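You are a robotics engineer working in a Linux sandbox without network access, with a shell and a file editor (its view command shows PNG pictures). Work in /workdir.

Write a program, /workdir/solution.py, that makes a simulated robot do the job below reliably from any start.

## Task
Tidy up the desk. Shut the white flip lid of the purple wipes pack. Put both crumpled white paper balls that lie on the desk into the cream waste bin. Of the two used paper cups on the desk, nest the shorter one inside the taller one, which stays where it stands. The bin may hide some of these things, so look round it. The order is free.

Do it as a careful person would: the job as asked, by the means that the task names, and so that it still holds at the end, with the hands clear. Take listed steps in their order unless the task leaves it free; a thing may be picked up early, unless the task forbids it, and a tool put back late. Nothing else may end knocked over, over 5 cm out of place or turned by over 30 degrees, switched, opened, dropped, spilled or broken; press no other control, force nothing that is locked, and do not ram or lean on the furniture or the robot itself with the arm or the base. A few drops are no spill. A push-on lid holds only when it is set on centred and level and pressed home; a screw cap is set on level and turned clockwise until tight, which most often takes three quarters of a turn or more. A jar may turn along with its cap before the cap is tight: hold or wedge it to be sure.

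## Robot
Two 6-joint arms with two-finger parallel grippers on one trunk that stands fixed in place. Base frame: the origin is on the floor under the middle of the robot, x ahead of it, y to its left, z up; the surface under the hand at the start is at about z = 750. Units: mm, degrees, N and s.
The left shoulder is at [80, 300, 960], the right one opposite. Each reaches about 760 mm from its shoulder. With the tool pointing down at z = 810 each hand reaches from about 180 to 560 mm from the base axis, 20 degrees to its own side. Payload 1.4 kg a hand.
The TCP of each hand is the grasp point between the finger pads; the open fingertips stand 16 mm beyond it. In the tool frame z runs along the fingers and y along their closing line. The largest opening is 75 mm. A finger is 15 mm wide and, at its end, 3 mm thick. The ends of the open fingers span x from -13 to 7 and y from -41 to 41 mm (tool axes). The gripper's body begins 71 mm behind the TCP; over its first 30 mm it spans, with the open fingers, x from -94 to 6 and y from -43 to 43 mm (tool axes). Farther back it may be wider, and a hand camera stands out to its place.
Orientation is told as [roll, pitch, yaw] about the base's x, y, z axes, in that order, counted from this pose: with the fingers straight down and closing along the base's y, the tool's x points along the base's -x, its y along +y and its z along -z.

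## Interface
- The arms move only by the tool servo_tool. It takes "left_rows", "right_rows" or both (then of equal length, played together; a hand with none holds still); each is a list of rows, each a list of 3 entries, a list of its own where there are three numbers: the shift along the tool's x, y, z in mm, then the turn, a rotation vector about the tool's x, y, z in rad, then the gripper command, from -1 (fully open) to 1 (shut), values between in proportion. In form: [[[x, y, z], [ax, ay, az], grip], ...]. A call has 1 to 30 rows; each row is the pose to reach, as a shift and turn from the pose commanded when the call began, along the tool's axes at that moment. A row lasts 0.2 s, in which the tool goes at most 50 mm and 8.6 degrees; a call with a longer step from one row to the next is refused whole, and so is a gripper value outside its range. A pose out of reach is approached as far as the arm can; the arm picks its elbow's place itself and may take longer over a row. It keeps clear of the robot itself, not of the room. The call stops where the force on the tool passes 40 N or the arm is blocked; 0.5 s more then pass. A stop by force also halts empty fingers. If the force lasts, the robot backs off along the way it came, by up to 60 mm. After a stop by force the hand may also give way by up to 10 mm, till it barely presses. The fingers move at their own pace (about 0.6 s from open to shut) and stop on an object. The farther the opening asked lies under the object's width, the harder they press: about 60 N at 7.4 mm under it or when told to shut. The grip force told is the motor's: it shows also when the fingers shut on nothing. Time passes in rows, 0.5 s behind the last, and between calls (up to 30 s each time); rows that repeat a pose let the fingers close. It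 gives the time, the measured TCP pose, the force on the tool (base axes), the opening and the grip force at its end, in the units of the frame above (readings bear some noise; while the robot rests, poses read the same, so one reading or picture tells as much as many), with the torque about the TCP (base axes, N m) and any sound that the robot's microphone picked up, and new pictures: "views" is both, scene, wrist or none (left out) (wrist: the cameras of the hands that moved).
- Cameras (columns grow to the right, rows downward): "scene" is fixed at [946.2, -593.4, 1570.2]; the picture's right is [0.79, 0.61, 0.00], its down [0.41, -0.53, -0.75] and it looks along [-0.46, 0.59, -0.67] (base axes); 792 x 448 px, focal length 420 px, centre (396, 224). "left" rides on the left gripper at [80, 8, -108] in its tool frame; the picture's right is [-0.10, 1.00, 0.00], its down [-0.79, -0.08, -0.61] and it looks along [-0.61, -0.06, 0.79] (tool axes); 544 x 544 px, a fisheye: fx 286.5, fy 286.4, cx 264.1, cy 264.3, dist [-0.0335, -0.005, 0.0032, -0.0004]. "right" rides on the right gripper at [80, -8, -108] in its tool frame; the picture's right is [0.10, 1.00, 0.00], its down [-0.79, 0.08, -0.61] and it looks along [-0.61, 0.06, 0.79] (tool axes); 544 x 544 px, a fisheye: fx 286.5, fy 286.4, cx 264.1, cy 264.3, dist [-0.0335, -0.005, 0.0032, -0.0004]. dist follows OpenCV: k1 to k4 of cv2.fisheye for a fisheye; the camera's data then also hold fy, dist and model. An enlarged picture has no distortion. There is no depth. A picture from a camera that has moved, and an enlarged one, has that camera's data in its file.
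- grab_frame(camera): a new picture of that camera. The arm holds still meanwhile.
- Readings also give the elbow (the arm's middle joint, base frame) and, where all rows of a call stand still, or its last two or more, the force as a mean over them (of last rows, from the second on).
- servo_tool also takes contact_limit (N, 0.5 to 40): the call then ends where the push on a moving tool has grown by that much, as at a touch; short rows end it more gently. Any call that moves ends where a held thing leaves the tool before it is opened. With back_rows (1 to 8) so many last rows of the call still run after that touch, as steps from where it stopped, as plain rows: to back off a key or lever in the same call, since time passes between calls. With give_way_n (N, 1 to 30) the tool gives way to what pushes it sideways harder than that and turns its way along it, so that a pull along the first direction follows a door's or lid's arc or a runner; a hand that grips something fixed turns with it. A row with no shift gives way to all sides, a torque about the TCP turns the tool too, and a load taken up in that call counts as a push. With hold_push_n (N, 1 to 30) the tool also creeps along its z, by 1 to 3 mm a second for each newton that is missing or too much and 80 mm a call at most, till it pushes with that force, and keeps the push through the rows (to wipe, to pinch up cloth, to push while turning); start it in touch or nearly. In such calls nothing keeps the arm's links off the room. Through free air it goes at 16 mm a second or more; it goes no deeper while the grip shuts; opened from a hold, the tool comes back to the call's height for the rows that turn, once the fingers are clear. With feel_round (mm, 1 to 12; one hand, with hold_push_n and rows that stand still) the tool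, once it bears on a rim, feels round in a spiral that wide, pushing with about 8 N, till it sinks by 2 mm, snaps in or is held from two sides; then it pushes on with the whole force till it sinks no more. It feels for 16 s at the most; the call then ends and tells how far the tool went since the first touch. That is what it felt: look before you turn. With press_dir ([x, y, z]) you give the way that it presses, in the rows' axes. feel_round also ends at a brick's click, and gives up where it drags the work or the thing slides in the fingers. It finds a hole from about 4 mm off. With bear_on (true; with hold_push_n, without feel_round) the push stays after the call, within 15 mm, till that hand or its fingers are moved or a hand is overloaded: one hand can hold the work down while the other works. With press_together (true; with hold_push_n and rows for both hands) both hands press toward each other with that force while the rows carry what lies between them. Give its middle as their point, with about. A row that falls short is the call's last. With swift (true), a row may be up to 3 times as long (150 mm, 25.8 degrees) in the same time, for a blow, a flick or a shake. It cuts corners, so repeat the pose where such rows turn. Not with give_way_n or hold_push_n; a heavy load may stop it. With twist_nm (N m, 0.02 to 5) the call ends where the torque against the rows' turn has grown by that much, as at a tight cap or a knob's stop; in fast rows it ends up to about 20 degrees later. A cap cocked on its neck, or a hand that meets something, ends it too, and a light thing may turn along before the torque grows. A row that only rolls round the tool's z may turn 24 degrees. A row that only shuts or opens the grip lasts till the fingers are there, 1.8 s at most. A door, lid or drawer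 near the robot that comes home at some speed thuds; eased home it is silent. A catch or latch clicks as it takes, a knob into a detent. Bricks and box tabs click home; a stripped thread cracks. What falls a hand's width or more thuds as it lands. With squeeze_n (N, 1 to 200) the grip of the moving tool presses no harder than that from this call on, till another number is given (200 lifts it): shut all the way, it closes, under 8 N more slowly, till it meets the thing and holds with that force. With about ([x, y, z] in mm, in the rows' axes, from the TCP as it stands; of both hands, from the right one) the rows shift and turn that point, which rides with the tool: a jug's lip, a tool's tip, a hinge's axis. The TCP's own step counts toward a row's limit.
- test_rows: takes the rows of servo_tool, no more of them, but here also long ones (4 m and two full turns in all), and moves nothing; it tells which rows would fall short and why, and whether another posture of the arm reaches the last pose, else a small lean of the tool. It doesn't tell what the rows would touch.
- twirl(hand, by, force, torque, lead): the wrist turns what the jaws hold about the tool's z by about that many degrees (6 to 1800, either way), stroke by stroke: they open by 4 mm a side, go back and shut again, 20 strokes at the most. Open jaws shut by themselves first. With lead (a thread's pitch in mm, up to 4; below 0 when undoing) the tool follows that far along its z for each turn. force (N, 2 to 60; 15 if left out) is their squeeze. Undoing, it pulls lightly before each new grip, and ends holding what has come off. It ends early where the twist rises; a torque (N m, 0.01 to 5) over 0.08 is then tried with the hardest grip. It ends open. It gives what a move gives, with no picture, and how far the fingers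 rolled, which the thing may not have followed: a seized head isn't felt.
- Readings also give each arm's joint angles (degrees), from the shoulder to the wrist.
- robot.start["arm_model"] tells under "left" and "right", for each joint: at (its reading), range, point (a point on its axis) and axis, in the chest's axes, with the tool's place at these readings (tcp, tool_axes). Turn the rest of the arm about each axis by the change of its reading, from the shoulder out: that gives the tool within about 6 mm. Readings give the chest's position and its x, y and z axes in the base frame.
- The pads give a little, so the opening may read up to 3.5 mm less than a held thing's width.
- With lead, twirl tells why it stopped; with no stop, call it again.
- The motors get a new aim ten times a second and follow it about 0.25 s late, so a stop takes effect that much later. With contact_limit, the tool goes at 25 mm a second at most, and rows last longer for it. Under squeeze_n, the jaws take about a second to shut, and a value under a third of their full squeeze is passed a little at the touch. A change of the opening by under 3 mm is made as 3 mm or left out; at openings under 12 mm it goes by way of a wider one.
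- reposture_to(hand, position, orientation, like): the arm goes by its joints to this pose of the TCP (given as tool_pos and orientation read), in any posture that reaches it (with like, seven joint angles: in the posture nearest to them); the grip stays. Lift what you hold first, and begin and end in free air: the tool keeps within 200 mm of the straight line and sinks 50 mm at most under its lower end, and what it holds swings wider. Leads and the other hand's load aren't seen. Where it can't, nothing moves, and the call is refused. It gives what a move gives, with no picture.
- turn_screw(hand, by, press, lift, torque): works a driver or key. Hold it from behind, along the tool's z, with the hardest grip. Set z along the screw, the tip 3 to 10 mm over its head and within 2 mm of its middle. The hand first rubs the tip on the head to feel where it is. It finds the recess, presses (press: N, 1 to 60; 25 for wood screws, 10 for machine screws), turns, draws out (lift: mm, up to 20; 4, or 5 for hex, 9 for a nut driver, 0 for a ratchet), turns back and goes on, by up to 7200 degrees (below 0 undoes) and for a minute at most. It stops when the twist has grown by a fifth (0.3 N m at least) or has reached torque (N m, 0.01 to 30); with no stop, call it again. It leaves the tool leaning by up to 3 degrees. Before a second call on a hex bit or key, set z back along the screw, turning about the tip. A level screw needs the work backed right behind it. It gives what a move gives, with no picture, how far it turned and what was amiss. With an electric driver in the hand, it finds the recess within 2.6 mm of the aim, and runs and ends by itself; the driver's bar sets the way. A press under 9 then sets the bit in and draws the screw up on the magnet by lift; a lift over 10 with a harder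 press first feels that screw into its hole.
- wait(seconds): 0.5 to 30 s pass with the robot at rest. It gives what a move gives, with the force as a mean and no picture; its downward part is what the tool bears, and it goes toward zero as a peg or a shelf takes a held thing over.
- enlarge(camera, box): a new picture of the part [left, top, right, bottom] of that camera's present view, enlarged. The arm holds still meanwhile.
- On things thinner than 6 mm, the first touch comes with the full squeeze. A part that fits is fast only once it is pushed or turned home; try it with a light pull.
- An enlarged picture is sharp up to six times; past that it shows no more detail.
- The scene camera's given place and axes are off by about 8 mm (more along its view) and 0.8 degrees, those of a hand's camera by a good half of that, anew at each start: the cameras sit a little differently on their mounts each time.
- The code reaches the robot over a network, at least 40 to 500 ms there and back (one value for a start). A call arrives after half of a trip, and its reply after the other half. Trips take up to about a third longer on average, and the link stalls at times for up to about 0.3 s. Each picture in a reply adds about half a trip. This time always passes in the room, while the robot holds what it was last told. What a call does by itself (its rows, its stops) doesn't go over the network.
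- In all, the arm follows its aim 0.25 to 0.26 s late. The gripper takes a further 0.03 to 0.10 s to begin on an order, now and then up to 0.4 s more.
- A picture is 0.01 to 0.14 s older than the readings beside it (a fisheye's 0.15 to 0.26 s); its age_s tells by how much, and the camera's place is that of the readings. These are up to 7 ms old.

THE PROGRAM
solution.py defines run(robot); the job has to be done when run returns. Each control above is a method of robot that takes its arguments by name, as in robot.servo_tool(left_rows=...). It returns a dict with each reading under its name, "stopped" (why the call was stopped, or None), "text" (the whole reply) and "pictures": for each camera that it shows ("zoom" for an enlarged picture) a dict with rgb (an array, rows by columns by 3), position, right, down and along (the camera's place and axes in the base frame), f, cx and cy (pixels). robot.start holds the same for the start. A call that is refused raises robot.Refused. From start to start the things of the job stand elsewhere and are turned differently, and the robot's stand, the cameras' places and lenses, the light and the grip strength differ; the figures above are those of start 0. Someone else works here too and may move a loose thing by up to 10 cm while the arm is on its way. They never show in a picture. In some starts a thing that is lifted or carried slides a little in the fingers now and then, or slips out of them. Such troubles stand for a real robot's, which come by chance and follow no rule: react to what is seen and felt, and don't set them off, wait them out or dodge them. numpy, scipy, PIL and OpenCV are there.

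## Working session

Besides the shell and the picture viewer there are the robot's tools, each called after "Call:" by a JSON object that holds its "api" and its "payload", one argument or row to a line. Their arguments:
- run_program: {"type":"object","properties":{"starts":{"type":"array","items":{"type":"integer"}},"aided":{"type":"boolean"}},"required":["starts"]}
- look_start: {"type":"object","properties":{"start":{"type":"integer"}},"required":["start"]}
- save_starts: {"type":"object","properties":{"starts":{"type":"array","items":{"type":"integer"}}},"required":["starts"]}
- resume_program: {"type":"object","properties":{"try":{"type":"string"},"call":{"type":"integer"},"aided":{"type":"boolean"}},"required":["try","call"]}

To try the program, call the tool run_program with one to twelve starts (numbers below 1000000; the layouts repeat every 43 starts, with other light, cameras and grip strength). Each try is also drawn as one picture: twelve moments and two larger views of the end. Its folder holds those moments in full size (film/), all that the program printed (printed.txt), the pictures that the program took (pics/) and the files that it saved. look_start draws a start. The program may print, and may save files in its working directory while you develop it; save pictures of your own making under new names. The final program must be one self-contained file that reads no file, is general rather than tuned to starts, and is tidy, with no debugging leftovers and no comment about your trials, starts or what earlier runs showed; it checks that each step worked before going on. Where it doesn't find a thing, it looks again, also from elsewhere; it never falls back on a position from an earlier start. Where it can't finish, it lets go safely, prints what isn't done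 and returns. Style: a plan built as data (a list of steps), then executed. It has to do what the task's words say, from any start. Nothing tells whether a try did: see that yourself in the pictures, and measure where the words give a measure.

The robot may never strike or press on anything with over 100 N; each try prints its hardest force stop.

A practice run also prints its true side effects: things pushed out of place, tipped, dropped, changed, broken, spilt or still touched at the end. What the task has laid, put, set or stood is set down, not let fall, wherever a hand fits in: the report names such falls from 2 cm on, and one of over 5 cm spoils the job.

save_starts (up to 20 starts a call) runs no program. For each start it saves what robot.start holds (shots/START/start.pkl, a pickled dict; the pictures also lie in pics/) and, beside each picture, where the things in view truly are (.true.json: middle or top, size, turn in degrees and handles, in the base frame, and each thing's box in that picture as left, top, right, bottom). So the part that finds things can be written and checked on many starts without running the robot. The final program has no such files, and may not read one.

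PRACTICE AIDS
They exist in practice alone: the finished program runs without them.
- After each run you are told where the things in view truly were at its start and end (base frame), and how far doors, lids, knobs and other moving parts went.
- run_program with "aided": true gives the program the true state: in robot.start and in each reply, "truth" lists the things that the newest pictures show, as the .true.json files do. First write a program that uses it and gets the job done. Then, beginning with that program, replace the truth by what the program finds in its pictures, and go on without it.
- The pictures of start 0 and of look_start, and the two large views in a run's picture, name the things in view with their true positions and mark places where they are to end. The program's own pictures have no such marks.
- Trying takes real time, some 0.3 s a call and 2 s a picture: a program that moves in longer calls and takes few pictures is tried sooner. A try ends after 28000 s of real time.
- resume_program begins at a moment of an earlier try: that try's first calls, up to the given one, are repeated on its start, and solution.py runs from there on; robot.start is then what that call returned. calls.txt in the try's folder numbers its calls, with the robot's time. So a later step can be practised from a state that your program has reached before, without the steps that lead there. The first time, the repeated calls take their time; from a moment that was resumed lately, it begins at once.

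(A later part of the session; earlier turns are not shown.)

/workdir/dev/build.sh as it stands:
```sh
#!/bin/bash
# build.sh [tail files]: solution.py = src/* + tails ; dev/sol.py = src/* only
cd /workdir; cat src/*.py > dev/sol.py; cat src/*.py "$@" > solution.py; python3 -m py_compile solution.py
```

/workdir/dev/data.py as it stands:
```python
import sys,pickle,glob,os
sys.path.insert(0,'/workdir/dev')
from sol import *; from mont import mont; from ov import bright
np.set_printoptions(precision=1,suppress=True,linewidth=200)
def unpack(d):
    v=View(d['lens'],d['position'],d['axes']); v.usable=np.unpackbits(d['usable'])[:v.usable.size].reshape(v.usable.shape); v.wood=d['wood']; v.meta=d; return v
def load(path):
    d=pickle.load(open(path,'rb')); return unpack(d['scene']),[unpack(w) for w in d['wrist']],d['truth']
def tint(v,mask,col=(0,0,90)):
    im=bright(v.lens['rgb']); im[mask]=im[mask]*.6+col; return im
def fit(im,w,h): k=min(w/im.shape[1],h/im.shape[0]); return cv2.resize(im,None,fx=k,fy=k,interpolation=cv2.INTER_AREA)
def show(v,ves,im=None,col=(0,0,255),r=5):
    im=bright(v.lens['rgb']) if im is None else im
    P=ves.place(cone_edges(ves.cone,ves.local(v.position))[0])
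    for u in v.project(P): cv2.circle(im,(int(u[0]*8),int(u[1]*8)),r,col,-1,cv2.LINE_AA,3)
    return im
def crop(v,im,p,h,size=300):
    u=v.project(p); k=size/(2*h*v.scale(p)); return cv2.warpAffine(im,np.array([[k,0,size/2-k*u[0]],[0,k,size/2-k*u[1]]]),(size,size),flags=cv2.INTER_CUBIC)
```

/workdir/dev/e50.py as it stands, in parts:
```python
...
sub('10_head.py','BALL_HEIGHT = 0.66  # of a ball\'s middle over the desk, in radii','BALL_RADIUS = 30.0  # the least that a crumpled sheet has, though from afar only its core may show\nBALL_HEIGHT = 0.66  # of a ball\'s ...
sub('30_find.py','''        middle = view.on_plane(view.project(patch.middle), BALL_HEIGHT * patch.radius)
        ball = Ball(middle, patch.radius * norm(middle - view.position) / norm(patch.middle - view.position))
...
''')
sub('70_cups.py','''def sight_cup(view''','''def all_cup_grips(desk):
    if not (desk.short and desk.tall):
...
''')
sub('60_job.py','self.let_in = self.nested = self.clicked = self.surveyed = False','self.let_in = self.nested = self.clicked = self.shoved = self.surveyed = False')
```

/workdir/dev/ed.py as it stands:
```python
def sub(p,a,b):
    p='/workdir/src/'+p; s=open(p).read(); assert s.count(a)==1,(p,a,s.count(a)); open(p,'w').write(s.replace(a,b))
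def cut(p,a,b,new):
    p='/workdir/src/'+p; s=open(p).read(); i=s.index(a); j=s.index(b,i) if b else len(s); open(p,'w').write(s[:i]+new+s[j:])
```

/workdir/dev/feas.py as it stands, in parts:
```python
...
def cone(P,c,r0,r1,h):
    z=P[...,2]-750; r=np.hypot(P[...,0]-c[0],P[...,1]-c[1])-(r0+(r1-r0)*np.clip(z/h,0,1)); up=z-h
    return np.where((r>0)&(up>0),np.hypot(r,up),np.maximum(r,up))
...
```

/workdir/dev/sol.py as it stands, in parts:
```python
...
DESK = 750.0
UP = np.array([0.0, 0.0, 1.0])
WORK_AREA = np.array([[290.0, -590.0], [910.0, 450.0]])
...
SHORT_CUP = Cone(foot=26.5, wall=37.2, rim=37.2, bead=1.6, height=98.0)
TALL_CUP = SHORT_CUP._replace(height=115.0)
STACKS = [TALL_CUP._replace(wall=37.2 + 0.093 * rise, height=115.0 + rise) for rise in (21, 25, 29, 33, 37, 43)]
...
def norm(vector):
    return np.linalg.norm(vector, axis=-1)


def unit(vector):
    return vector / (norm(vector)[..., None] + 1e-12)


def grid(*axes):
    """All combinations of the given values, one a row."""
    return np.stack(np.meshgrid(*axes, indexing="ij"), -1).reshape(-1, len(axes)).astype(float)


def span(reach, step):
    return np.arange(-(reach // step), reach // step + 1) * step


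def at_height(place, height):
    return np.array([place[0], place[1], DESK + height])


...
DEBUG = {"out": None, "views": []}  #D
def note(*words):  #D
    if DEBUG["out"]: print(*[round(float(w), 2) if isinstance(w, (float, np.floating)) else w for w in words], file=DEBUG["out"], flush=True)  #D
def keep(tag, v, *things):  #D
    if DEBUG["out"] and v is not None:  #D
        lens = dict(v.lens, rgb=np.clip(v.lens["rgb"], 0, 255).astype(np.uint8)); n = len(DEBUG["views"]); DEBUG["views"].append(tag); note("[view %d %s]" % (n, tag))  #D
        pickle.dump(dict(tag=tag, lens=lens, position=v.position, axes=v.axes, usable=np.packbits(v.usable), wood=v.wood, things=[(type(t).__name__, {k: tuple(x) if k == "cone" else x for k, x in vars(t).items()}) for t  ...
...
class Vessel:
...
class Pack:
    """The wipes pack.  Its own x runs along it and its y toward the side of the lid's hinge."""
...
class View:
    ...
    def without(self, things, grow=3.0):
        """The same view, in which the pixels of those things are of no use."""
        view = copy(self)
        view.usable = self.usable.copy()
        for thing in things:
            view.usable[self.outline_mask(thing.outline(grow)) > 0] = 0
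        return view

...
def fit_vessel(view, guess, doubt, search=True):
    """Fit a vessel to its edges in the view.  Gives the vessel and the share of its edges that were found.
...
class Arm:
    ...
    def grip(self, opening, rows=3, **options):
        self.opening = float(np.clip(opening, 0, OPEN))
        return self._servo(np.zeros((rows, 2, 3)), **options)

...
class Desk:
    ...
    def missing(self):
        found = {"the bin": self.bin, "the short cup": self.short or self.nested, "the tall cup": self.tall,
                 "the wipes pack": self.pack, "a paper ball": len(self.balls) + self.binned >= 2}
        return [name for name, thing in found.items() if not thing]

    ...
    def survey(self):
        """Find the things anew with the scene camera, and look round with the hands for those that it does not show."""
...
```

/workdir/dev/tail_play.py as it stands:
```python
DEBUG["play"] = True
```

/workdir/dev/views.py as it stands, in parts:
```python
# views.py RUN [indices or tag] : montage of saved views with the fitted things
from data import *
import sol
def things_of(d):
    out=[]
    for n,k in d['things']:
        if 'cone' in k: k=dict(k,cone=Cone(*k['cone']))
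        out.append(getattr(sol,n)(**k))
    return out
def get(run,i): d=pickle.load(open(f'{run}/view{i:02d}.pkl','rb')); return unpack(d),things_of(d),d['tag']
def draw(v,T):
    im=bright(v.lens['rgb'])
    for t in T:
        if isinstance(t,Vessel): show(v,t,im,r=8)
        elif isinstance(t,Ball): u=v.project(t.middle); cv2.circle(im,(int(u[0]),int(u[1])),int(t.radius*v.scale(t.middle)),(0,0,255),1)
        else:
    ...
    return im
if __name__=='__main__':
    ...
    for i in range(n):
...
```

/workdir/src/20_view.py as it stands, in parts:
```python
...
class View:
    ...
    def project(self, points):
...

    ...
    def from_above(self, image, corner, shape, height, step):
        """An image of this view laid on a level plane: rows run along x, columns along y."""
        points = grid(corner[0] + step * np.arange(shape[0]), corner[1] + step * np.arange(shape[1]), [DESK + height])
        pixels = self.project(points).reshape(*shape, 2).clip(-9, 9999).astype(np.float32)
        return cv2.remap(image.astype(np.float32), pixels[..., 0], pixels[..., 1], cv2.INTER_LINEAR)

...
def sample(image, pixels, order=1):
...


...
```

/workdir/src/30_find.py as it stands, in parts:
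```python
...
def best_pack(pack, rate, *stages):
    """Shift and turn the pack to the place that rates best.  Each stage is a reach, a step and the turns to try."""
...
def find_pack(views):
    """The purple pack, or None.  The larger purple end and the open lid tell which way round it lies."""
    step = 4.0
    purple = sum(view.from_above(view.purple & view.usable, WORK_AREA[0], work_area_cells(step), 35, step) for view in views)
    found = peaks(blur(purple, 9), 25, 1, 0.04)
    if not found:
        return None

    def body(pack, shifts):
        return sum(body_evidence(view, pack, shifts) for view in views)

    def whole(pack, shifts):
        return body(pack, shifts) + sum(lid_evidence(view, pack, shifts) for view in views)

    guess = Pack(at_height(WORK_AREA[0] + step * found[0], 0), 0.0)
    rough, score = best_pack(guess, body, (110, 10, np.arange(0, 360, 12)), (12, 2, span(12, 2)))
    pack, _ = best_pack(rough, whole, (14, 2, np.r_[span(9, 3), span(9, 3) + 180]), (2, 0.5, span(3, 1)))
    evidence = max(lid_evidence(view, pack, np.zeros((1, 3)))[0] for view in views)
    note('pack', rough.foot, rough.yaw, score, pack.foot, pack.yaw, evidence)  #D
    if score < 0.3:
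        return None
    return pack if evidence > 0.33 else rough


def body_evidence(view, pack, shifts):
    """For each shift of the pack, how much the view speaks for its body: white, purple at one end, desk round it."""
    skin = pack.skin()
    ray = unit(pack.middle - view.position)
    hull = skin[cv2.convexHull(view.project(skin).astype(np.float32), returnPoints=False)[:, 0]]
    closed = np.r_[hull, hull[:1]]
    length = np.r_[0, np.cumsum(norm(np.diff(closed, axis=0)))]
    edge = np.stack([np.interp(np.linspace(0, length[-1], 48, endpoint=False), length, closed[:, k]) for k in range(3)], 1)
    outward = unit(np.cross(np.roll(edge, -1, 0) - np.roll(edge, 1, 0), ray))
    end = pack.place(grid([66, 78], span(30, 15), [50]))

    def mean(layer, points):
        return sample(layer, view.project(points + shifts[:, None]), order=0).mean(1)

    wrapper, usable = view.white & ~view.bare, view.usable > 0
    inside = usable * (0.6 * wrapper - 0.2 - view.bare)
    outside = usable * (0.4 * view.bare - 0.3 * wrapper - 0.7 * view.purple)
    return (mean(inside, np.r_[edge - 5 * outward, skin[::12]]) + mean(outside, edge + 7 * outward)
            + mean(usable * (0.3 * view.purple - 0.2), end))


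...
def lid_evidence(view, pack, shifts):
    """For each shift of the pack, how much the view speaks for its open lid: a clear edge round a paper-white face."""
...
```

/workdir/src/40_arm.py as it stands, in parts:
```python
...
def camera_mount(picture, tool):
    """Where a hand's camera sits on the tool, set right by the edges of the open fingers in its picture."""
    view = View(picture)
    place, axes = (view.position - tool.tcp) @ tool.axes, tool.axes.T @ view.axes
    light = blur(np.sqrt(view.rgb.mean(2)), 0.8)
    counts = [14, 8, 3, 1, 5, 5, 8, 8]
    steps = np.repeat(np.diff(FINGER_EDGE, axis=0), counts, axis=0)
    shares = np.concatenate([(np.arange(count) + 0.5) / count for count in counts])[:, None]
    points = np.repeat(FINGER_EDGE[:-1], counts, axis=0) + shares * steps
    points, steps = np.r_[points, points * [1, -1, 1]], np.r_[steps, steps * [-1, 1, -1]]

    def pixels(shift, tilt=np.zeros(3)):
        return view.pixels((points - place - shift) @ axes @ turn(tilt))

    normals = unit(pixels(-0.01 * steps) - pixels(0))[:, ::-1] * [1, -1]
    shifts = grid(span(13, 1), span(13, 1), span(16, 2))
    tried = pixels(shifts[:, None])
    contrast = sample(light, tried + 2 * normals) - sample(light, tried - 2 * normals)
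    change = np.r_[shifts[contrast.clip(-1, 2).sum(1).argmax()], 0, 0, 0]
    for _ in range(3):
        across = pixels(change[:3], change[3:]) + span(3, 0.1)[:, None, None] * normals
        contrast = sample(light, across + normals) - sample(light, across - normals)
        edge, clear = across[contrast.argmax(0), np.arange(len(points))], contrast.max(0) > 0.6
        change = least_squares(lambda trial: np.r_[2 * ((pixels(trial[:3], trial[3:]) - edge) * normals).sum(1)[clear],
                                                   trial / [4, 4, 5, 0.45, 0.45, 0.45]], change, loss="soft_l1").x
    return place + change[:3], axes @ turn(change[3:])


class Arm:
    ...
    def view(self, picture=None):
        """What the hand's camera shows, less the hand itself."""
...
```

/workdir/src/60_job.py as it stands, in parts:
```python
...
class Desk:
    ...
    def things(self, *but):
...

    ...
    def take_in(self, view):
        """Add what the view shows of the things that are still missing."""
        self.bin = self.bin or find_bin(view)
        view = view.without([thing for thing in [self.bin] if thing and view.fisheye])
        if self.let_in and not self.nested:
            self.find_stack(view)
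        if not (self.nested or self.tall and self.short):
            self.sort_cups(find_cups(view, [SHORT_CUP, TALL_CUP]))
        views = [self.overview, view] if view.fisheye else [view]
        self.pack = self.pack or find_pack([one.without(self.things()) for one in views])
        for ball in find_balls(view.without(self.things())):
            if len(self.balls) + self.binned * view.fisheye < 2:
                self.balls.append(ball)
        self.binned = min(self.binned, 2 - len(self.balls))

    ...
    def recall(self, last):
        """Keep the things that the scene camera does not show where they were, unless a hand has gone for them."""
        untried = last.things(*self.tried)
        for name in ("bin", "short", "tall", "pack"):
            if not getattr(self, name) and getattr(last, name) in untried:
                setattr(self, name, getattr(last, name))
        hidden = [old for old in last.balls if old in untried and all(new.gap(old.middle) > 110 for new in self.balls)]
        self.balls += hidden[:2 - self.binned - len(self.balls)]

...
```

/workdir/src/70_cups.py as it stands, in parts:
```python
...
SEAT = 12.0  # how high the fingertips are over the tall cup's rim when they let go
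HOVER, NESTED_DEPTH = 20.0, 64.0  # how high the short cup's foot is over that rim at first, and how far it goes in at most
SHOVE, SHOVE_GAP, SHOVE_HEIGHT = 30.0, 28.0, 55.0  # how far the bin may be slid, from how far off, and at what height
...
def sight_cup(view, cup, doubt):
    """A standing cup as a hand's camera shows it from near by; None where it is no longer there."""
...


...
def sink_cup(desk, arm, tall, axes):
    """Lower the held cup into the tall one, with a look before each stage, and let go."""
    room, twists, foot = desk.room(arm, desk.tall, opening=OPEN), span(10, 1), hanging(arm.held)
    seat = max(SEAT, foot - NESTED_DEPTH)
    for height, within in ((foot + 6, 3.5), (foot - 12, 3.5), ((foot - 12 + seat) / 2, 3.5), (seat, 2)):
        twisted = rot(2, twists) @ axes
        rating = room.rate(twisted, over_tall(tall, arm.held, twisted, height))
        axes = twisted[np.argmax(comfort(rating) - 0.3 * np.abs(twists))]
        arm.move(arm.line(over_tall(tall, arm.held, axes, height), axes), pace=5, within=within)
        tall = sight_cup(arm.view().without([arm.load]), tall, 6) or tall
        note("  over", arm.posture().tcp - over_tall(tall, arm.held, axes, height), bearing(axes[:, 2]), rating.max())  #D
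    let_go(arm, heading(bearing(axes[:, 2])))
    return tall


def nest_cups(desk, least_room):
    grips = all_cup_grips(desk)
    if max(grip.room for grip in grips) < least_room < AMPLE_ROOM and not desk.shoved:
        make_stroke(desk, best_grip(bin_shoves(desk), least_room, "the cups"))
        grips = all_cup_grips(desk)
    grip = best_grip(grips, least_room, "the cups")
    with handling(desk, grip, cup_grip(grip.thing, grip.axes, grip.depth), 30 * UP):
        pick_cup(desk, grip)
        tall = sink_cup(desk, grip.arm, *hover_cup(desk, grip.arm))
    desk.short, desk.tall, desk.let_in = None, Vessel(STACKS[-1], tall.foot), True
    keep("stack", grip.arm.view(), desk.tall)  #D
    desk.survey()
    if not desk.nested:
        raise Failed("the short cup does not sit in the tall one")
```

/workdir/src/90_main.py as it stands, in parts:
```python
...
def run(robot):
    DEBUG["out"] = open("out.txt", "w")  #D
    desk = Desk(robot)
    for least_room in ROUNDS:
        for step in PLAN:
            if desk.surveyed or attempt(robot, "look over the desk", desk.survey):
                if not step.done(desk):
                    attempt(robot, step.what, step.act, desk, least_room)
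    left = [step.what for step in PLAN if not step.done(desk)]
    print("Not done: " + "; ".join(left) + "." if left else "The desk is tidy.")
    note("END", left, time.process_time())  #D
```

```bash
cd /workdir/dev; python3 - <<'E'
from ed import *
cut('30_find.py','    guess = Pack(at_height(WORK_AREA[0] + step * found[0], 0), 0.0)','def body_evidence','''    guess, quarter = Pack(at_height(WORK_AREA[0] + step * found[0], 0), 0.0), np.r_[0:45:11.25, 180:225:11.25]
    roughs = [best_pack(guess, body, (110, 10, yaw + quarter), (12, 2, span(12, 2))) for yaw in (0, 45, 90, 135)]
    roughs = sorted((fit for fit in roughs if fit[1] > 0.3), key=lambda fit: -fit[1])
    for rough, score in roughs:
        pack, _ = best_pack(rough, whole, (14, 2, np.r_[span(9, 3), span(9, 3) + 180]), (2, 0.5, span(3, 1)))
        evidence = max(lid_evidence(view, pack, np.zeros((1, 3)))[0] for view in views)
        note('pack', rough.foot, rough.yaw, score, pack.foot, pack.yaw, evidence)  #D
        if evidence > 0.33:
            return pack
    return roughs[0][0] if roughs else None


''')
E
bash build.sh; cat > t52.py <<'E'
from views import *
import time,io,re
for run in sorted(sum((glob.glob(g) for g in sys.argv[1:]),[])):
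    if not os.path.exists(run+'/view00.pkl'): continue
    v,T,tag=get(run,0)
    if tag!='survey': continue
    DEBUG['out']=io.StringIO(); t=time.process_time()
    p=find_pack([v.without([x for x in T if isinstance(x,Vessel)])])
    L=DEBUG['out'].getvalue().strip().split('\n'); ev=float(L[-1].split()[-1]) if L[0] else 0
    if p is None or len(L)>1 or ev<0.4 or abs((p.yaw+180)%360-180)>4: print(run[8:],round(time.process_time()-t,1),*L,sep=' | ')
    else: print('.',end='',flush=True)
E
python3 t52.py '../runs/04*' '../runs/03[4-9]*'
```

```text
..034_start22 | 1.6 | pack [654. 114. 750.] 358.75 0.64 [649. 114. 750.] 355.75 0.38
....................041_start32 | 2.7 | pack [610. 168. 750.] 358.75 0.69 [612.5 170.  750. ] 360.75 0.36
..041_start36 | 2.9 | pack [658. 222. 750.] 0.0 0.72 [659.5 222.  750. ] 1.0 0.37
.................044_start382187 | 2.5 | pack [702. 198. 750.] 270.75 0.46 [700.5 196.  750. ] 450.75 -0.14 | pack [700. 196. 750.] 270.0 0.44 [701.5 200.  750. ] 450.0 -0.12 | pack [662. 192. 750.] 360.75 0.37 [664.5 185.5 750. ] 359.75 0.54
......
```

```bash
cd /workdir/dev; python3 - <<'E'
from ed import *
sub('50_plan.py','''"the wipes pack": self.pack, "a paper''' if 0 else '''                 "the wipes pack": self.pack,''' if '"the wipes pack": self.pack,' in open('/workdir/src/50_plan.py').read() else 'x','''                 "the wipes pack": self.pack and self.pack.certain,''') if 0 else 0
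E
grep -n "wipes pack" -B2 -A2 ../src/50_plan.py; grep -n "def take_in" -A18 ../src/50_plan.py;  grep -n "def recall" -A10 ../src/50_plan.py; grep -n "certain" ../src/*.py; cat ed.py
```

```text
../src/15_things.py:65:    certain: bool = True
../src/30_find.py:225:    """The purple pack, or None.  The larger purple end hints at how it lies; the open lid makes that certain."""
../src/30_find.py:248:    return Pack(rough.foot, rough.yaw, certain=False) if score > 0.3 else None
def sub(p,a,b):
    p='/workdir/src/'+p; s=open(p).read(); assert s.count(a)==1,(p,a,s.count(a)); open(p,'w').write(s.replace(a,b))
def cut(p,a,b,new):
    p='/workdir/src/'+p; s=open(p).read(); i=s.index(a); j=s.index(b,i) if b else len(s); open(p,'w').write(s[:i]+new+s[j:])
```

```bash
cd /workdir/dev; python3 - <<'E'
from ed import *
sub('60_job.py','''                 "the wipes pack": self.pack, "a paper''','''                 "the wipes pack": self.pack and self.pack.certain, "a paper''')
sub('60_job.py','''        self.pack = self.pack or find_pack([one.without(self.things()) for one in views])
''','''        if not (self.pack and self.pack.certain):
            self.pack = find_pack([one.without(self.things(self.pack)) for one in views]) or self.pack
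''')
sub('60_job.py','''        hidden = [old''','''        if last.pack and not last.pack.lid_open and not self.pack.certain and norm(self.pack.foot - last.pack.foot) < 20:
            self.pack = last.pack
        hidden = [old''')
sub('70_cups.py','HOVER, NESTED_DEPTH = 20.0, 64.0','HOVER, NESTED_DEPTH = 20.0, 52.0')
sub('70_cups.py','''    for height, within in ((foot + 6, 3.5), (foot - 12, 3.5), ((foot - 12 + seat) / 2, 3.5), (seat, 2)):''','''    for height in (foot + 6, foot - 12, (foot - 12 + seat) / 2, seat):''')
sub('70_cups.py','pace=5, within=within)','pace=5, within=3.5)')
sub('20_view.py','''        points = grid(corner[0] + step * np.arange(shape[0]), corner[1] + step * np.arange(shape[1]), [DESK + height])
        pixels = self.project(points).reshape(*shape, 2).clip(-9, 9999).astype(np.float32)
''','''        xs, ys = corner[0] + step * np.arange(shape[0]), corner[1] + step * np.arange(shape[1])
        bands = [self.project(grid(band, ys, [DESK + height])).astype(np.float32) for band in np.array_split(xs, 10)]
        pixels = np.concatenate(bands).reshape(*shape, 2).clip(-9, 9999)
''')
sub('40_arm.py','''    shifts = grid(span(13, 1), span(13, 1), span(16, 2))
    tried = pixels(shifts[:, None])
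    contrast = sample(light, tried + 2 * normals) - sample(light, tried - 2 * normals)
    change = np.r_[shifts[contrast.clip(-1, 2).sum(1).argmax()], 0, 0, 0]
    for _ in range(3):
        across = pixels(change[:3], change[3:]) + span(3, 0.1)[:, None, None] * normals
        contrast = sample(light, across + normals) - sample(light, across - normals)
''','''    def step_of_light(at, width):
        return sample(light, at + width * normals) - sample(light, at - width * normals)

    shifts = grid(span(13, 1), span(13, 1), span(16, 2))
    scores = [step_of_light(pixels(some[:, None]), 2).clip(-1, 2).sum(1) for some in np.array_split(shifts, 10)]
    change = np.r_[shifts[np.concatenate(scores).argmax()], 0, 0, 0]
    for _ in range(3):
        across = pixels(change[:3], change[3:]) + span(3, 0.1)[:, None, None] * normals
        contrast = step_of_light(across, 1)
''')
sub('40_arm.py','''    normals = unit(pixels(-0.01 * steps) - pixels(0))[:, ::-1] * [1, -1]
    def step''','''    normals = unit(pixels(-0.01 * steps) - pixels(0))[:, ::-1] * [1, -1]

    def step''')
E
bash build.sh; python3 t53.py | head -5; cat > t54.py <<'E'
from views import *
import re
def rim_over(view,cup):
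    inner=Vessel(SHORT_CUP,cup.foot+UP*(cup.cone.height+26-98))
    seen,share=fit_vessel(view.without([cup],1),inner,[4,4,9,1,1]); return round(float(share),2),round(float(seen.foot[2]-cup.foot[2]+98-cup.cone.height))
pos=[];neg=[]
for run in sorted(glob.glob('../runs/04[014]*')):
    txt=open(run+'/out.txt').read()
    for i in re.findall(r'\[view (\d+) stack\]',txt):
        v,T,_=get(run,int(i)); t=Vessel(TALL_CUP,T[0].foot); s=sight_cup(v,t,14); pos.append((s is not None,)+rim_over(v,s or t))
    for i in re.findall(r'\[view (\d+) cup\]\ncup 98',txt)[:2]:
        v,T,_=get(run,int(i)); neg.append(rim_over(v,T[0])[0])
print([p if not p[0] else p[1:] for p in pos]); print(sorted(neg)[::-1][:20])
E
python3 t54.py
```

```text
base 92
desk peak MB 39 kept 28 rss 124 max 136
(1005, 1768, 3)
take_in peak MB 114 kept 47 rss 223 max 276
map peak MB 49 kept 1 rss 266 max 276
[(0.71, 27), (0.82, 26), (0.79, 27), (0.86, 27), (0.82, 27), (0.82, 24), (0.79, 26), (0.79, 26), (0.79, 24), (0.79, 25), (0.93, 31), (0.89, 26), (0.97, 32), (0.89, 28), (0.5, 27), (0.89, 29), (0.93, 25), (0.96, 26), (0.93, 31), (0.86, 33), (0.79, 30), (0.86, 24), (0.82, 28), (0.75, 27), (0.61, 28), (0.87, 36), (0.75, 26), (0.71, 27)]
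[0.55, 0.54, 0.5, 0.48, 0.46, 0.46, 0.46, 0.45, 0.43, 0.43, 0.4, 0.39, 0.39, 0.38, 0.34, 0.33, 0.32, 0.32, 0.32, 0.32]
```

```bash
cd /workdir/dev; python3 - <<'E'
from ed import *
sub('70_cups.py','''def nest_cups(desk, least_room):''','''def sight_stack(view, tall):
    """The nested cups, where a hand's camera shows the short cup's rim over the tall one's; else None."""
    tall = sight_cup(view, tall, 14) or tall
    inner, share = fit_vessel(view.without([tall], 1), Vessel(SHORT_CUP, tall.foot + 43 * UP), [4, 4, 9, 1, 1])
    height = inner.foot[2] - tall.foot[2] + SHORT_CUP.height
    keep("stack", view, inner); note("inner", height, share)  #D
    return Vessel(min(STACKS, key=lambda cone: abs(cone.height - height)), tall.foot) if share > 0.68 else None


def nest_cups(desk, least_room):''')
cut('70_cups.py','    desk.short, desk.tall, desk.let_in = None, Vessel(STACKS[-1], tall.foot), True','    desk.survey()','''    stack = sight_stack(grip.arm.view(), tall)
    desk.short, desk.tall, desk.let_in, desk.nested = None, stack or Vessel(STACKS[-1], tall.foot), True, bool(stack)
''')
sub('90_main.py','note("END", left, time.process_time())','import resource; note("END", left, time.process_time(), resource.getrusage(0).ru_maxrss >> 10)')
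E
tail -n 16 ../src/70_cups.py; bash build.sh dev/tail_play.py; python3 -c "
print([l+43*k for l,k in zip([5,6,7,10,11,12],[211,2345,777,15001,4321,909])])"
```

```text
def nest_cups(desk, least_room):
    grips = all_cup_grips(desk)
    if max(grip.room for grip in grips) < least_room < AMPLE_ROOM and not desk.shoved:
        make_stroke(desk, best_grip(bin_shoves(desk), least_room, "the cups"))
        grips = all_cup_grips(desk)
    grip = best_grip(grips, least_room, "the cups")
    with handling(desk, grip, cup_grip(grip.thing, grip.axes, grip.depth), 30 * UP):
        pick_cup(desk, grip)
        tall = sink_cup(desk, grip.arm, *hover_cup(desk, grip.arm))
    stack = sight_stack(grip.arm.view(), tall)
    desk.short, desk.tall, desk.let_in, desk.nested = None, stack or Vessel(STACKS[-1], tall.foot), True, bool(stack)
    desk.survey()
    if not desk.nested:
        raise Failed("the short cup does not sit in the tall one")


[9078, 100841, 33418, 645053, 185814, 39099]
```

Call:
{"api": "run_program", "payload": {
  "starts": [382187,185822,9078,100841,33418,645053,185814,39099]
}}

```text
start 382187: the program ran to its end; ended at 270 s after 152 calls; force stops 0; side effects: none; picture: runs/045_start382187/film.png
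truly, at the start (base frame, mm): wipes lid middle [660.0, 204.0, 845.0], turned to 100.0 degrees (shut 0.0, open 150.0); paper ball middle [722.0, -298.0, 773.0]; waste bin middle [495.0, -107.0, 878.0], turned 5.0 degrees; paper ball middle [487.0, 205.0, 768.0]; used paper cup middle [619.0, -328.0, 799.0], turned -154.0 degrees; tall used paper cup middle [814.0, -273.0, 808.0], turned 143.0 degrees; binned tissue middle [480.0, -114.0, 765.0], its own corners [[449.0, -158.0, 796.0], [541.0, -187.0, 759.0], [495.0, -69.0, 786.0], [421.0, -52.0, 754.0]], 71% lying open; discarded note middle [524.0, -80.0, 754.0], its own corners [[514.0, -133.0, 754.0], [577.0, -91.0, 754.0], [535.0, -27.0, 754.0], [472.0, -70.0, 754.0]], 100% lying open; wet wipe middle [660.0, 170.0, 799.0], its own corners [[592.0, 132.0, 798.0], [593.0, 203.0, 802.0], [728.0, 203.0, 802.0], [727.0, 132.0, 798.0]], 36% lying open; wet wipes pack middle [660.0, 170.0, 781.0], turned -90.0 degrees; charging plug middle [665.0, -469.0, 754.0], turned 90.0 degrees
truly, at the end (base frame, mm): wipes lid middle [664.0, 167.0, 816.0], turned to -0.0 degrees (shut 0.0, open 150.0); paper ball middle [469.0, -110.0, 782.0]; waste bin middle [495.0, -107.0, 878.0], turned 5.0 degrees; paper ball middle [505.0, -144.0, 779.0]; used paper cup middle [812.0, -272.0, 843.0], turned -148.0 degrees; tall used paper cup middle [812.0, -272.0, 808.0], turned 145.0 degrees; binned tissue middle [482.0, -114.0, 762.0], its own corners [[452.0, -158.0, 795.0], [543.0, -187.0, 770.0], [500.0, -67.0, 787.0], [420.0, -53.0, 754.0]], 76% lying open
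truly, parts that move: wipes lid turns from 0 (shut) to 150 (open) degrees: 100 at the start, -0 to 100 on the way, -0 at the end; small notebook cover turns from 0 (shut) to 175 (open) degrees: -0 at the start, -0 to -0 on the way, -0 at the end; earbud case lid turns from 0 (shut) to 105 (open) degrees: -0 at the start, -0 to -0 on the way, -0 at the end; ctrl key slides from 0 (shut) to 1 (open) mm: -0 at the start, -0 to -0 on the way, -0 at the end; fn key slides from 0 (shut) to 1 (open) mm: -0 at the start, -0 to -0 on the way, -0 at the end; shift key slides from 0 (shut) to 1 (open) mm: -0 at the start, -0 to -0 on the way, -0 at the end; forward arrow key slides from 0 (shut) to 1 (open) mm: -0 at the start, -0 to -0 on the way, -0 at the end; down arrow key slides from 0 (shut) to 1 (open) mm: -0 at the start, -0 to -0 on the way, -0 at the end
Could not put the other paper ball into the bin this time: there is too little room at a paper ball.
The desk is tidy.

start 185822: the program ran to its end; ended at 366 s after 252 calls; force stops 0; side effects: none; picture: runs/045_start185822/film.png
truly, at the start (base frame, mm): wipes lid middle [710.0, 254.0, 845.0], turned to 100.0 degrees (shut 0.0, open 150.0); paper ball middle [772.0, -248.0, 773.0]; waste bin middle [524.0, -20.0, 878.0], turned -164.0 degrees; paper ball middle [537.0, 255.0, 768.0]; used paper cup middle [598.0, -282.0, 799.0], turned -85.0 degrees; tall used paper cup middle [750.0, -50.0, 808.0], turned -161.0 degrees; wet wipe middle [710.0, 220.0, 799.0], its own corners [[642.0, 182.0, 798.0], [643.0, 253.0, 802.0], [778.0, 253.0, 802.0], [777.0, 182.0, 798.0]], 36% lying open; binned tissue middle [538.0, -11.0, 765.0], its own corners [[560.0, 39.0, 795.0], [465.0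, 51.0, 760.0], [530.0, -58.0, 787.0], [607.0, -61.0, 754.0]], 72% lying open; wet wipes pack middle [710.0, 220.0, 781.0], turned -90.0 degrees; charging plug middle [715.0, -419.0, 754.0], turned 90.0 degrees
truly, at the end (base frame, mm): wipes lid middle [711.0, 219.0, 816.0], turned to -0.0 degrees (shut 0.0, open 150.0); paper ball middle [750.0, -226.0, 778.0]; waste bin middle [524.0, -20.0, 878.0], turned -164.0 degrees; paper ball middle [500.0, -2.0, 772.0]; used paper cup middle [750.0, -50.0, 843.0], turned -26.0 degrees; tall used paper cup middle [750.0, -50.0, 808.0], turned -161.0 degrees
truly, parts that move: wipes lid turns from 0 (shut) to 150 (open) degrees: 100 at the start, -0 to 100 on the way, -0 at the end; small notebook cover turns from 0 (shut) to 175 (open) degrees: -0 at the start, -0 to -0 on the way, -0 at the end; earbud case lid turns from 0 (shut) to 105 (open) degrees: -0 at the start, -0 to -0 on the way, -0 at the end; ctrl key slides from 0 (shut) to 1 (open) mm: -0 at the start, -0 to -0 on the way, -0 at the end; fn key slides from 0 (shut) to 1 (open) mm: -0 at the start, -0 to -0 on the way, -0 at the end; forward arrow key slides from 0 (shut) to 1 (open) mm: -0 at the start, -0 to -0 on the way, -0 at the end; click pad slides from 0 (shut) to 1 (open) mm: -0 at the start, -0 to -0 on the way, -0 at the end; shift key slides from 0 (shut) to 1 (open) mm: -0 at the start, -0 to -0 on the way, -0 at the end
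Could not put the other paper ball into the bin this time: there is too little room at a paper ball.
Could not nest the short cup in the tall one this time: there is too little room at the cups.
Could not put the other paper ball into the bin this time: there is too little room at a paper ball.
Could not nest the short cup in the tall one this time: there is too little room at the cups.
Could not put the other paper ball into the bin this time: a paper ball is not where it was.
Could not put the other paper ball into the bin this time: a paper ball is not where it was.
Could not put the other paper ball into the bin this time: a paper ball is not where it was.
Could not put the other paper ball into the bin this time: a paper ball is not where it was.
Could not put the other paper ball into the bin this time: a paper ball is not where it was.
Could not put the other paper ball into the bin this time: a paper ball is not where it was.
Could not put the other paper ball into the bin this time: a paper ball is not where it was.
Not done: put the other paper ball into the bin.

start 9078: the program ran to its end; ended at 229 s after 151 calls; force stops 0; side effects: none; picture: runs/045_start9078/film.png
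truly, at the start (base frame, mm): wipes lid middle [710.0, 254.0, 845.0], turned to 100.0 degrees (shut 0.0, open 150.0); paper ball middle [772.0, -248.0, 773.0]; waste bin middle [559.0, -8.0, 878.0], turned 169.0 degrees; paper ball middle [537.0, 255.0, 768.0]; used paper cup middle [507.0, -274.0, 799.0], turned 91.0 degrees; tall used paper cup middle [766.0, -95.0, 808.0], turned -85.0 degrees; wet wipe middle [710.0, 220.0, 799.0], its own corners [[642.0, 182.0, 798.0], [643.0, 253.0, 802.0], [778.0, 253.0, 802.0], [777.0, 182.0, 798.0]], 36% lying open; wet wipes pack middle [710.0, 220.0, 781.0], turned -90.0 degrees; charging plug middle [715.0, -419.0, 754.0], turned 90.0 degrees
truly, at the end (base frame, mm): wipes lid middle [710.0, 219.0, 816.0], turned to -0.0 degrees (shut 0.0, open 150.0); waste bin middle [559.0, -8.0, 878.0], turned 169.0 degrees; used paper cup middle [766.0, -95.0, 843.0], turned 163.0 degrees; tall used paper cup middle [766.0, -95.0, 808.0], turned -85.0 degrees
truly, parts that move: wipes lid turns from 0 (shut) to 150 (open) degrees: 100 at the start, -0 to 100 on the way, -0 at the end; small notebook cover turns from 0 (shut) to 175 (open) degrees: -0 at the start, -0 to -0 on the way, -0 at the end; earbud case lid turns from 0 (shut) to 105 (open) degrees: -0 at the start, -0 to -0 on the way, -0 at the end; ctrl key slides from 0 (shut) to 1 (open) mm: -0 at the start, -0 to -0 on the way, -0 at the end; fn key slides from 0 (shut) to 1 (open) mm: -0 at the start, -0 to -0 on the way, -0 at the end; click pad slides from 0 (shut) to 1 (open) mm: -0 at the start, -0 to -0 on the way, -0 at the end; lock key slides from 0 (shut) to 1 (open) mm: -0 at the start, -0 to -0 on the way, -0 at the end; forward arrow key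 slides from 0 (shut) to 1 (open) mm: -0 at the start, -0 to -0 on the way, -0 at the end
The desk is tidy.

start 100841: the program ran to its end; ended at 218 s after 139 calls; force stops 0; side effects: none; picture: runs/045_start100841/film.png
truly, at the start (base frame, mm): wipes lid middle [660.0, 204.0, 845.0], turned to 100.0 degrees (shut 0.0, open 150.0); paper ball middle [722.0, -298.0, 773.0]; waste bin middle [513.0, -76.0, 878.0], turned -13.0 degrees; paper ball middle [487.0, 205.0, 768.0]; used paper cup middle [599.0, -359.0, 799.0], turned -27.0 degrees; tall used paper cup middle [824.0, -293.0, 808.0], turned 13.0 degrees; binned tissue middle [497.0, -77.0, 765.0], its own corners [[454.0, -110.0, 795.0], [531.0, -167.0, 760.0], [525.0, -40.0, 785.0], [460.0, 0.0, 754.0]], 71% lying open; wet wipe middle [660.0, 170.0, 799.0], its own corners [[592.0, 132.0, 798.0], [593.0, 203.0, 802.0], [728.0, 203.0, 802.0], [727.0, 132.0, 798.0]], 36% lying open; wet wipes pack middle [660.0, 170.0, 781.0], turned -90.0 degrees; charging plug middle [665.0, -469.0, 754.0], turned 90.0 degrees
truly, at the end (base frame, mm): wipes lid middle [663.0, 168.0, 816.0], turned to -0.0 degrees (shut 0.0, open 150.0); paper ball middle [474.0, -102.0, 783.0]; waste bin middle [513.0, -76.0, 878.0], turned -13.0 degrees; used paper cup middle [825.0, -293.0, 846.0], turned -29.0 degrees; tall used paper cup middle [824.0, -293.0, 808.0], turned 13.0 degrees; binned tissue middle [505.0, -78.0, 760.0], its own corners [[446.0, -125.0, 779.0], [533.0, -167.0, 763.0], [587.0, -29.0, 775.0], [464.0, 2.0, 754.0]], 83% lying open
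truly, parts that move: wipes lid turns from 0 (shut) to 150 (open) degrees: 100 at the start, -0 to 100 on the way, -0 at the end; small notebook cover turns from 0 (shut) to 175 (open) degrees: -0 at the start, -0 to -0 on the way, -0 at the end; earbud case lid turns from 0 (shut) to 105 (open) degrees: -0 at the start, -0 to -0 on the way, -0 at the end; second shift key slides from 0 (shut) to 1 (open) mm: -0 at the start, -0 to -0 on the way, -0 at the end; click pad slides from 0 (shut) to 1 (open) mm: -0 at the start, -0 to -0 on the way, -0 at the end; enter key slides from 0 (shut) to 1 (open) mm: -0 at the start, -0 to -0 on the way, -0 at the end; shift key slides from 0 (shut) to 1 (open) mm: -0 at the start, -0 to -0 on the way, -0 at the end; space key slides from 0 (shut) to 1 (open) mm: -0 at the start, -0 to -0 on the way, -0 at the end
Could not put the other paper ball into the bin this time: there is too little room at a paper ball.
The desk is tidy.

start 33418: the program ran to its end; ended at 220 s after 152 calls; force stops 0; side effects: none; picture: runs/045_start33418/film.png
truly, at the start (base frame, mm): wipes lid middle [660.0, 204.0, 845.0], turned to 100.0 degrees (shut 0.0, open 150.0); paper ball middle [722.0, -298.0, 773.0]; waste bin middle [453.0, -44.0, 878.0], turned 18.0 degrees; paper ball middle [487.0, 205.0, 768.0]; used paper cup middle [458.0, -267.0, 799.0], turned 45.0 degrees; tall used paper cup middle [825.0, -281.0, 808.0], turned -102.0 degrees; binned tissue middle [440.0, -54.0, 765.0], its own corners [[419.0, -104.0, 795.0], [515.0, -113.0, 760.0], [445.0, -7.0, 786.0], [369.0, -6.0, 754.0]], 71% lying open; wet wipe middle [660.0, 170.0, 799.0], its own corners [[592.0, 132.0, 798.0], [593.0,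 203.0, 802.0], [728.0, 203.0, 802.0], [727.0, 132.0, 798.0]], 36% lying open; wet wipes pack middle [660.0, 170.0, 781.0], turned -90.0 degrees; charging plug middle [665.0, -469.0, 754.0], turned 90.0 degrees
truly, at the end (base frame, mm): wipes lid middle [663.0, 168.0, 816.0], turned to -0.0 degrees (shut 0.0, open 150.0); paper ball middle [420.0, -62.0, 777.0]; waste bin middle [453.0, -44.0, 878.0], turned 18.0 degrees; used paper cup middle [828.0, -282.0, 843.0], turned 10.0 degrees; tall used paper cup middle [827.0, -282.0, 808.0], turned -102.0 degrees; binned tissue middle [445.0, -54.0, 762.0], its own corners [[429.0, -102.0, 791.0], [515.0, -114.0, 770.0], [458.0, -3.0, 791.0], [369.0, -6.0, 755.0]], 77% lying open
truly, parts that move: wipes lid turns from 0 (shut) to 150 (open) degrees: 100 at the start, -0 to 100 on the way, -0 at the end; small notebook cover turns from 0 (shut) to 175 (open) degrees: -0 at the start, -0 to -0 on the way, -0 at the end; earbud case lid turns from 0 (shut) to 105 (open) degrees: -0 at the start, -0 to -0 on the way, -0 at the end; shift key slides from 0 (shut) to 1 (open) mm: -0 at the start, -0 to -0 on the way, -0 at the end; forward arrow key slides from 0 (shut) to 1 (open) mm: -0 at the start, -0 to -0 on the way, -0 at the end; down arrow key slides from 0 (shut) to 1 (open) mm: -0 at the start, -0 to -0 on the way, -0 at the end; end key slides from 0 (shut) to 1 (open) mm: -0 at the start, -0 to -0 on the way, -0 at the end; click pad slides from 0 (shut) to 1 (open) mm: -0 at the start, -0 to -0 on the way, -0 at the end
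The desk is tidy.

start 645053: the program ran to its end; ended at 233 s after 149 calls; force stops 0; side effects: none; picture: runs/045_start645053/film.png
truly, at the start (base frame, mm): wipes lid middle [710.0, 254.0, 845.0], turned to 100.0 degrees (shut 0.0, open 150.0); paper ball middle [772.0, -248.0, 773.0]; waste bin middle [511.0, -23.0, 878.0], turned 81.0 degrees; paper ball middle [537.0, 255.0, 768.0]; used paper cup middle [647.0, -226.0, 799.0], turned -102.0 degrees; tall used paper cup middle [757.0, -123.0, 808.0], turned 65.0 degrees; wet wipe middle [710.0, 220.0, 799.0], its own corners [[642.0, 182.0, 798.0], [643.0, 253.0, 802.0], [778.0, 253.0, 802.0], [777.0, 182.0, 798.0]], 36% lying open; wet wipes pack middle [710.0, 220.0, 781.0], turned -90.0 degrees
truly, at the end (base frame, mm): wipes lid middle [710.0, 219.0, 816.0], turned to -0.0 degrees (shut 0.0, open 150.0); paper ball middle [538.0, -58.0, 778.0]; waste bin middle [511.0, -23.0, 878.0], turned 81.0 degrees; used paper cup middle [754.0, -124.0, 846.0], turned -87.0 degrees; tall used paper cup middle [754.0, -124.0, 808.0], turned 68.0 degrees
truly, parts that move: wipes lid turns from 0 (shut) to 150 (open) degrees: 100 at the start, -0 to 100 on the way, -0 at the end; small notebook cover turns from 0 (shut) to 175 (open) degrees: -0 at the start, -0 to -0 on the way, -0 at the end; earbud case lid turns from 0 (shut) to 105 (open) degrees: -0 at the start, -0 to -0 on the way, -0 at the end; ctrl key slides from 0 (shut) to 1 (open) mm: -0 at the start, -0 to -0 on the way, -0 at the end; fn key slides from 0 (shut) to 1 (open) mm: -0 at the start, -0 to -0 on the way, -0 at the end; lock key slides from 0 (shut) to 1 (open) mm: -0 at the start, -0 to -0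 on the way, -0 at the end; shift key slides from 0 (shut) to 1 (open) mm: -0 at the start, -0 to -0 on the way, -0 at the end; click pad slides from 0 (shut) to 1 (open) mm: -0 at the start, -0 to -0 on the way, -0 at the end
Could not put the other paper ball into the bin this time: there is too little room at a paper ball.
The desk is tidy.

start 185814: the program ran to its end; ended at 230 s after 152 calls; force stops 0; side effects: none; picture: runs/045_start185814/film.png
truly, at the start (base frame, mm): wipes lid middle [660.0, 204.0, 845.0], turned to 100.0 degrees (shut 0.0, open 150.0); paper ball middle [722.0, -298.0, 773.0]; waste bin middle [490.0, -79.0, 878.0], turned 89.0 degrees; paper ball middle [487.0, 205.0, 768.0]; used paper cup middle [489.0, -268.0, 799.0], turned -64.0 degrees; tall used paper cup middle [693.0, -161.0, 808.0], turned -123.0 degrees; discarded note middle [467.0, -47.0, 754.0], its own corners [[518.0, -63.0, 754.0], [483.0, 4.0, 754.0], [416.0, -30.0, 754.0], [450.0, -98.0, 754.0]], 100% lying open; wet wipe middle [660.0, 170.0, 799.0], its own corners [[592.0, 132.0, 798.0], [593.0, 203.0, 802.0], [728.0, 203.0, 802.0], [727.0, 132.0, 798.0]], 36% lying open; wet wipes pack middle [660.0, 170.0, 781.0], turned -90.0 degrees; charging plug middle [665.0, -469.0, 754.0], turned 90.0 degrees
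truly, at the end (base frame, mm): wipes lid middle [664.0, 168.0, 816.0], turned to -0.0 degrees (shut 0.0, open 150.0); waste bin middle [490.0, -79.0, 878.0], turned 89.0 degrees; paper ball middle [453.0, -62.0, 774.0]; used paper cup middle [693.0, -162.0, 843.0], turned -35.0 degrees; tall used paper cup middle [693.0, -162.0, 808.0], turned -125.0 degrees
truly, parts that move: wipes lid turns from 0 (shut) to 150 (open) degrees: 100 at the start, -0 to 100 on the way, -0 at the end; small notebook cover turns from 0 (shut) to 175 (open) degrees: -0 at the start, -0 to -0 on the way, -0 at the end; earbud case lid turns from 0 (shut) to 105 (open) degrees: -0 at the start, -0 to -0 on the way, -0 at the end; ctrl key slides from 0 (shut) to 1 (open) mm: -0 at the start, -0 to -0 on the way, -0 at the end; forward arrow key slides from 0 (shut) to 1 (open) mm: -0 at the start, -0 to -0 on the way, -0 at the end; down arrow key slides from 0 (shut) to 1 (open) mm: -0 at the start, -0 to -0 on the way, -0 at the end; end key slides from 0 (shut) to 1 (open) mm: -0 at the start, -0 to -0 on the way, -0 at the end; up arrow key slides from 0 (shut) to 1 (open) mm: -0 at the start, -0 to -0 on the way, -0 at the end
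The desk is tidy.

start 39099: the program ran to its end; ended at 452 s after 268 calls; force stops 0; side effects: none; picture: runs/045_start39099/film.png
truly, at the start (base frame, mm): wipes lid middle [660.0, 204.0, 845.0], turned to 100.0 degrees (shut 0.0, open 150.0); paper ball middle [722.0, -298.0, 773.0]; waste bin middle [457.0, -32.0, 878.0], turned -90.0 degrees; paper ball middle [487.0, 205.0, 768.0]; used paper cup middle [592.0, -334.0, 799.0], turned 156.0 degrees; tall used paper cup middle [659.0, -91.0, 808.0], turned 5.0 degrees; wet wipe middle [660.0, 170.0, 799.0], its own corners [[592.0, 132.0, 798.0], [593.0, 203.0, 802.0], [728.0, 203.0, 802.0], [727.0, 132.0, 798.0]], 36% lying open; binned tissue middle [452.0, -17.0, 765.0], its own corners [[410.0, 19.0, 795.0], [372.0, -70.0, 760.0], [494.0, -36.0, 785.0], [519.0, 37.0, 754.0]], 71% lying open; wet wipes pack middle [660.0, 170.0, 781.0], turned -90.0 degrees
truly, at the end (base frame, mm): wipes lid middle [662.0, 168.0, 816.0], turned to -0.0 degrees (shut 0.0, open 150.0); paper ball middle [412.0, -84.0, 781.0]; waste bin middle [457.0, -32.0, 878.0], turned -90.0 degrees; used paper cup middle [659.0, -91.0, 843.0], turned -129.0 degrees; tall used paper cup middle [659.0, -91.0, 808.0], turned 6.0 degrees
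truly, parts that move: wipes lid turns from 0 (shut) to 150 (open) degrees: 100 at the start, -0 to 100 on the way, -0 at the end; small notebook cover turns from 0 (shut) to 175 (open) degrees: -0 at the start, -0 to -0 on the way, -0 at the end; earbud case lid turns from 0 (shut) to 105 (open) degrees: -0 at the start, -0 to -0 on the way, -0 at the end; forward arrow key slides from 0 (shut) to 1 (open) mm: -0 at the start, -0 to -0 on the way, -0 at the end; down arrow key slides from 0 (shut) to 1 (open) mm: -0 at the start, -0 to -0 on the way, -0 at the end; end key slides from 0 (shut) to 1 (open) mm: -0 at the start, -0 to -0 on the way, -0 at the end; up arrow key slides from 0 (shut) to 1 (open) mm: -0 at the start, -0 to -0 on the way, -0 at the end; second shift key slides from 0 (shut) to 1 (open) mm: -0 at the start, -0 to -0 on the way, -0 at the end
Could not put the other paper ball into the bin this time: there is too little room at a paper ball.
Could not nest the short cup in the tall one this time: the cups do not keep their places.
Could not put the other paper ball into the bin this time: there is too little room at a paper ball.
Could not nest the short cup in the tall one this time: the cups do not keep their places.
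Could not put the other paper ball into the bin this time: a paper ball is not where it was.
The desk is tidy.
```

```bash
cd /workdir/runs; grep -n "^==\|^paper\|^seen\|^stroke \[\|view.*\(ball\|stroke\)\|^gripped\|^FAILED" 045_start185822/out.txt | cut -c1-150 | sed -n '7,34p'; echo; grep -n "^==.*nest\|^held\|^cup 115\|^again 115\|^placing\|^paper\|^seen\|^gripped\|view.*\(ball\|again\|dropped\)" 045_start39099/out.txt | cut -c1-130 | sed -n '7,60p' | awk 'NR<13 || NR>38'
```

```text
49:== look over the desk
55:== put the other paper ball into the bin 12
59:FAILED put the other paper ball into the bin there is too little room at a paper ball
60:== shut the lid of the wipes pack 12
80:== look over the desk
85:== nest the short cup in the tall one 12
90:FAILED nest the short cup in the tall one there is too little room at the cups
91:== put the other paper ball into the bin 12
95:FAILED put the other paper ball into the bin there is too little room at a paper ball
96:== nest the short cup in the tall one 12
101:FAILED nest the short cup in the tall one there is too little room at the cups
102:== put the other paper ball into the bin 8
133:stroke [array([ 744.5, -252.9,  826.7]), array([ 744.5, -252.9,  794.7]), array([ 705.4, -194.8,  794.7]), array([ 705.4, -194.8,  839.7])] 21.11
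142:[view 18 stroke]
176:stroke [array([ 720. , -229.8,  825.6]), array([ 720. , -229.8,  793.6]), array([ 678.8, -173.2,  793.6]), array([ 678.8, -173.2,  838.6])] 13.09
186:[view 21 stroke]
206:paper [2 0] 2333 0.38 [4.1 5.4] -0.31
207:[view 24 ball]
208:FAILED put the other paper ball into the bin a paper ball is not where it was
209:== look over the desk
215:== nest the short cup in the tall one 8
272:== put the other paper ball into the bin 8
282:paper [2 0] 2285 0.48 [3.8 4.7] -0.21
283:[view 42 ball]
284:FAILED put the other paper ball into the bin a paper ball is not where it was
285:== look over the desk
289:== put the other paper ball into the bin 4
299:paper [4 2] 2285 0.49 [3.9 4.9] -0.2

82:== nest the short cup in the tall one 12
105:held 0.86 [ 1.9 -1.1 -0.3] [-0.8  0.3 -0. ] 0.87 58.1
106:placing 72.5 0.0 0 25.4 59.92
111:held 0.86 [-2.7  0.5 -1.5] [ 0.9  7.4 -0. ] 0.82 58.1
113:cup 115.0 [ 662.7 -103.6  752.9] [ 1.7 -0.2  2.9] [ 0.3 -0.1  0. ] 0.82
114:placing 70.0 0.0 0 24.78 61.66
117:held 0.86 [ 2.9 -0.8  2.2] [-0.5 -9.5 -0. ] 0.86 58.1
119:cup 115.0 [ 662.4 -106.4  752.7] [ 1.6 -3.1  2.7] [0.3 0.1 0. ] 0.78
120:placing 75.0 0.0 -4 24.48 59.71
124:held 0.83 [-1.2 -0.2 -0.7] [-0.3  4.7 -0. ] 0.92 58.1
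126:cup 115.0 [ 662.4 -102.9  751.7] [1.7 0.6 1.7] [0.1 0.2 0. ] 0.9
127:placing 72.5 0.0 0 26.98 60.46
266:placing 75.0 0.0 -4 24.06 60.08
270:held 0.85 [-0.8 -0.5 -0.6] [ 0.1  3.8 -0. ] 0.86 59.3
272:cup 115.0 [ 661.5 -102.3  751.9] [0.7 0.8 1.9] [0.5 0.2 0. ] 0.87
277:cup 115.0 [ 661.6 -102.6  752.7] [ 0.1 -0.4  0.8] [0.5 0.2 0. ] 0.81
281:cup 115.0 [ 662.2 -103.8  751.1] [ 0.4 -1.3 -1.5] [ 0.7 -0.1  0. ] 0.85
285:cup 115.0 [ 662.9 -105.5  751.4] [ 0.9 -1.   0.2] [0.  0.1 0. ] 0.86
290:cup 115.0 [ 663.4 -103.1  749.9] [ 0.   2.  -1.5] [ 0.4 -0.3  0. ] 0.92
294:cup 115.0 [ 663.8 -104.1  750.7] [ 0.2 -1.2  0.8] [ 0.5 -0.5  0. ] 0.85
310:paper [ 0 -3] 2341 0.85 [3.5 4.6] -0.31
311:[view 70 ball]
312:seen [0. 0. 0.] 25.88
316:gripped 36.3
323:[view 73 again]
325:[view 74 dropped]
```

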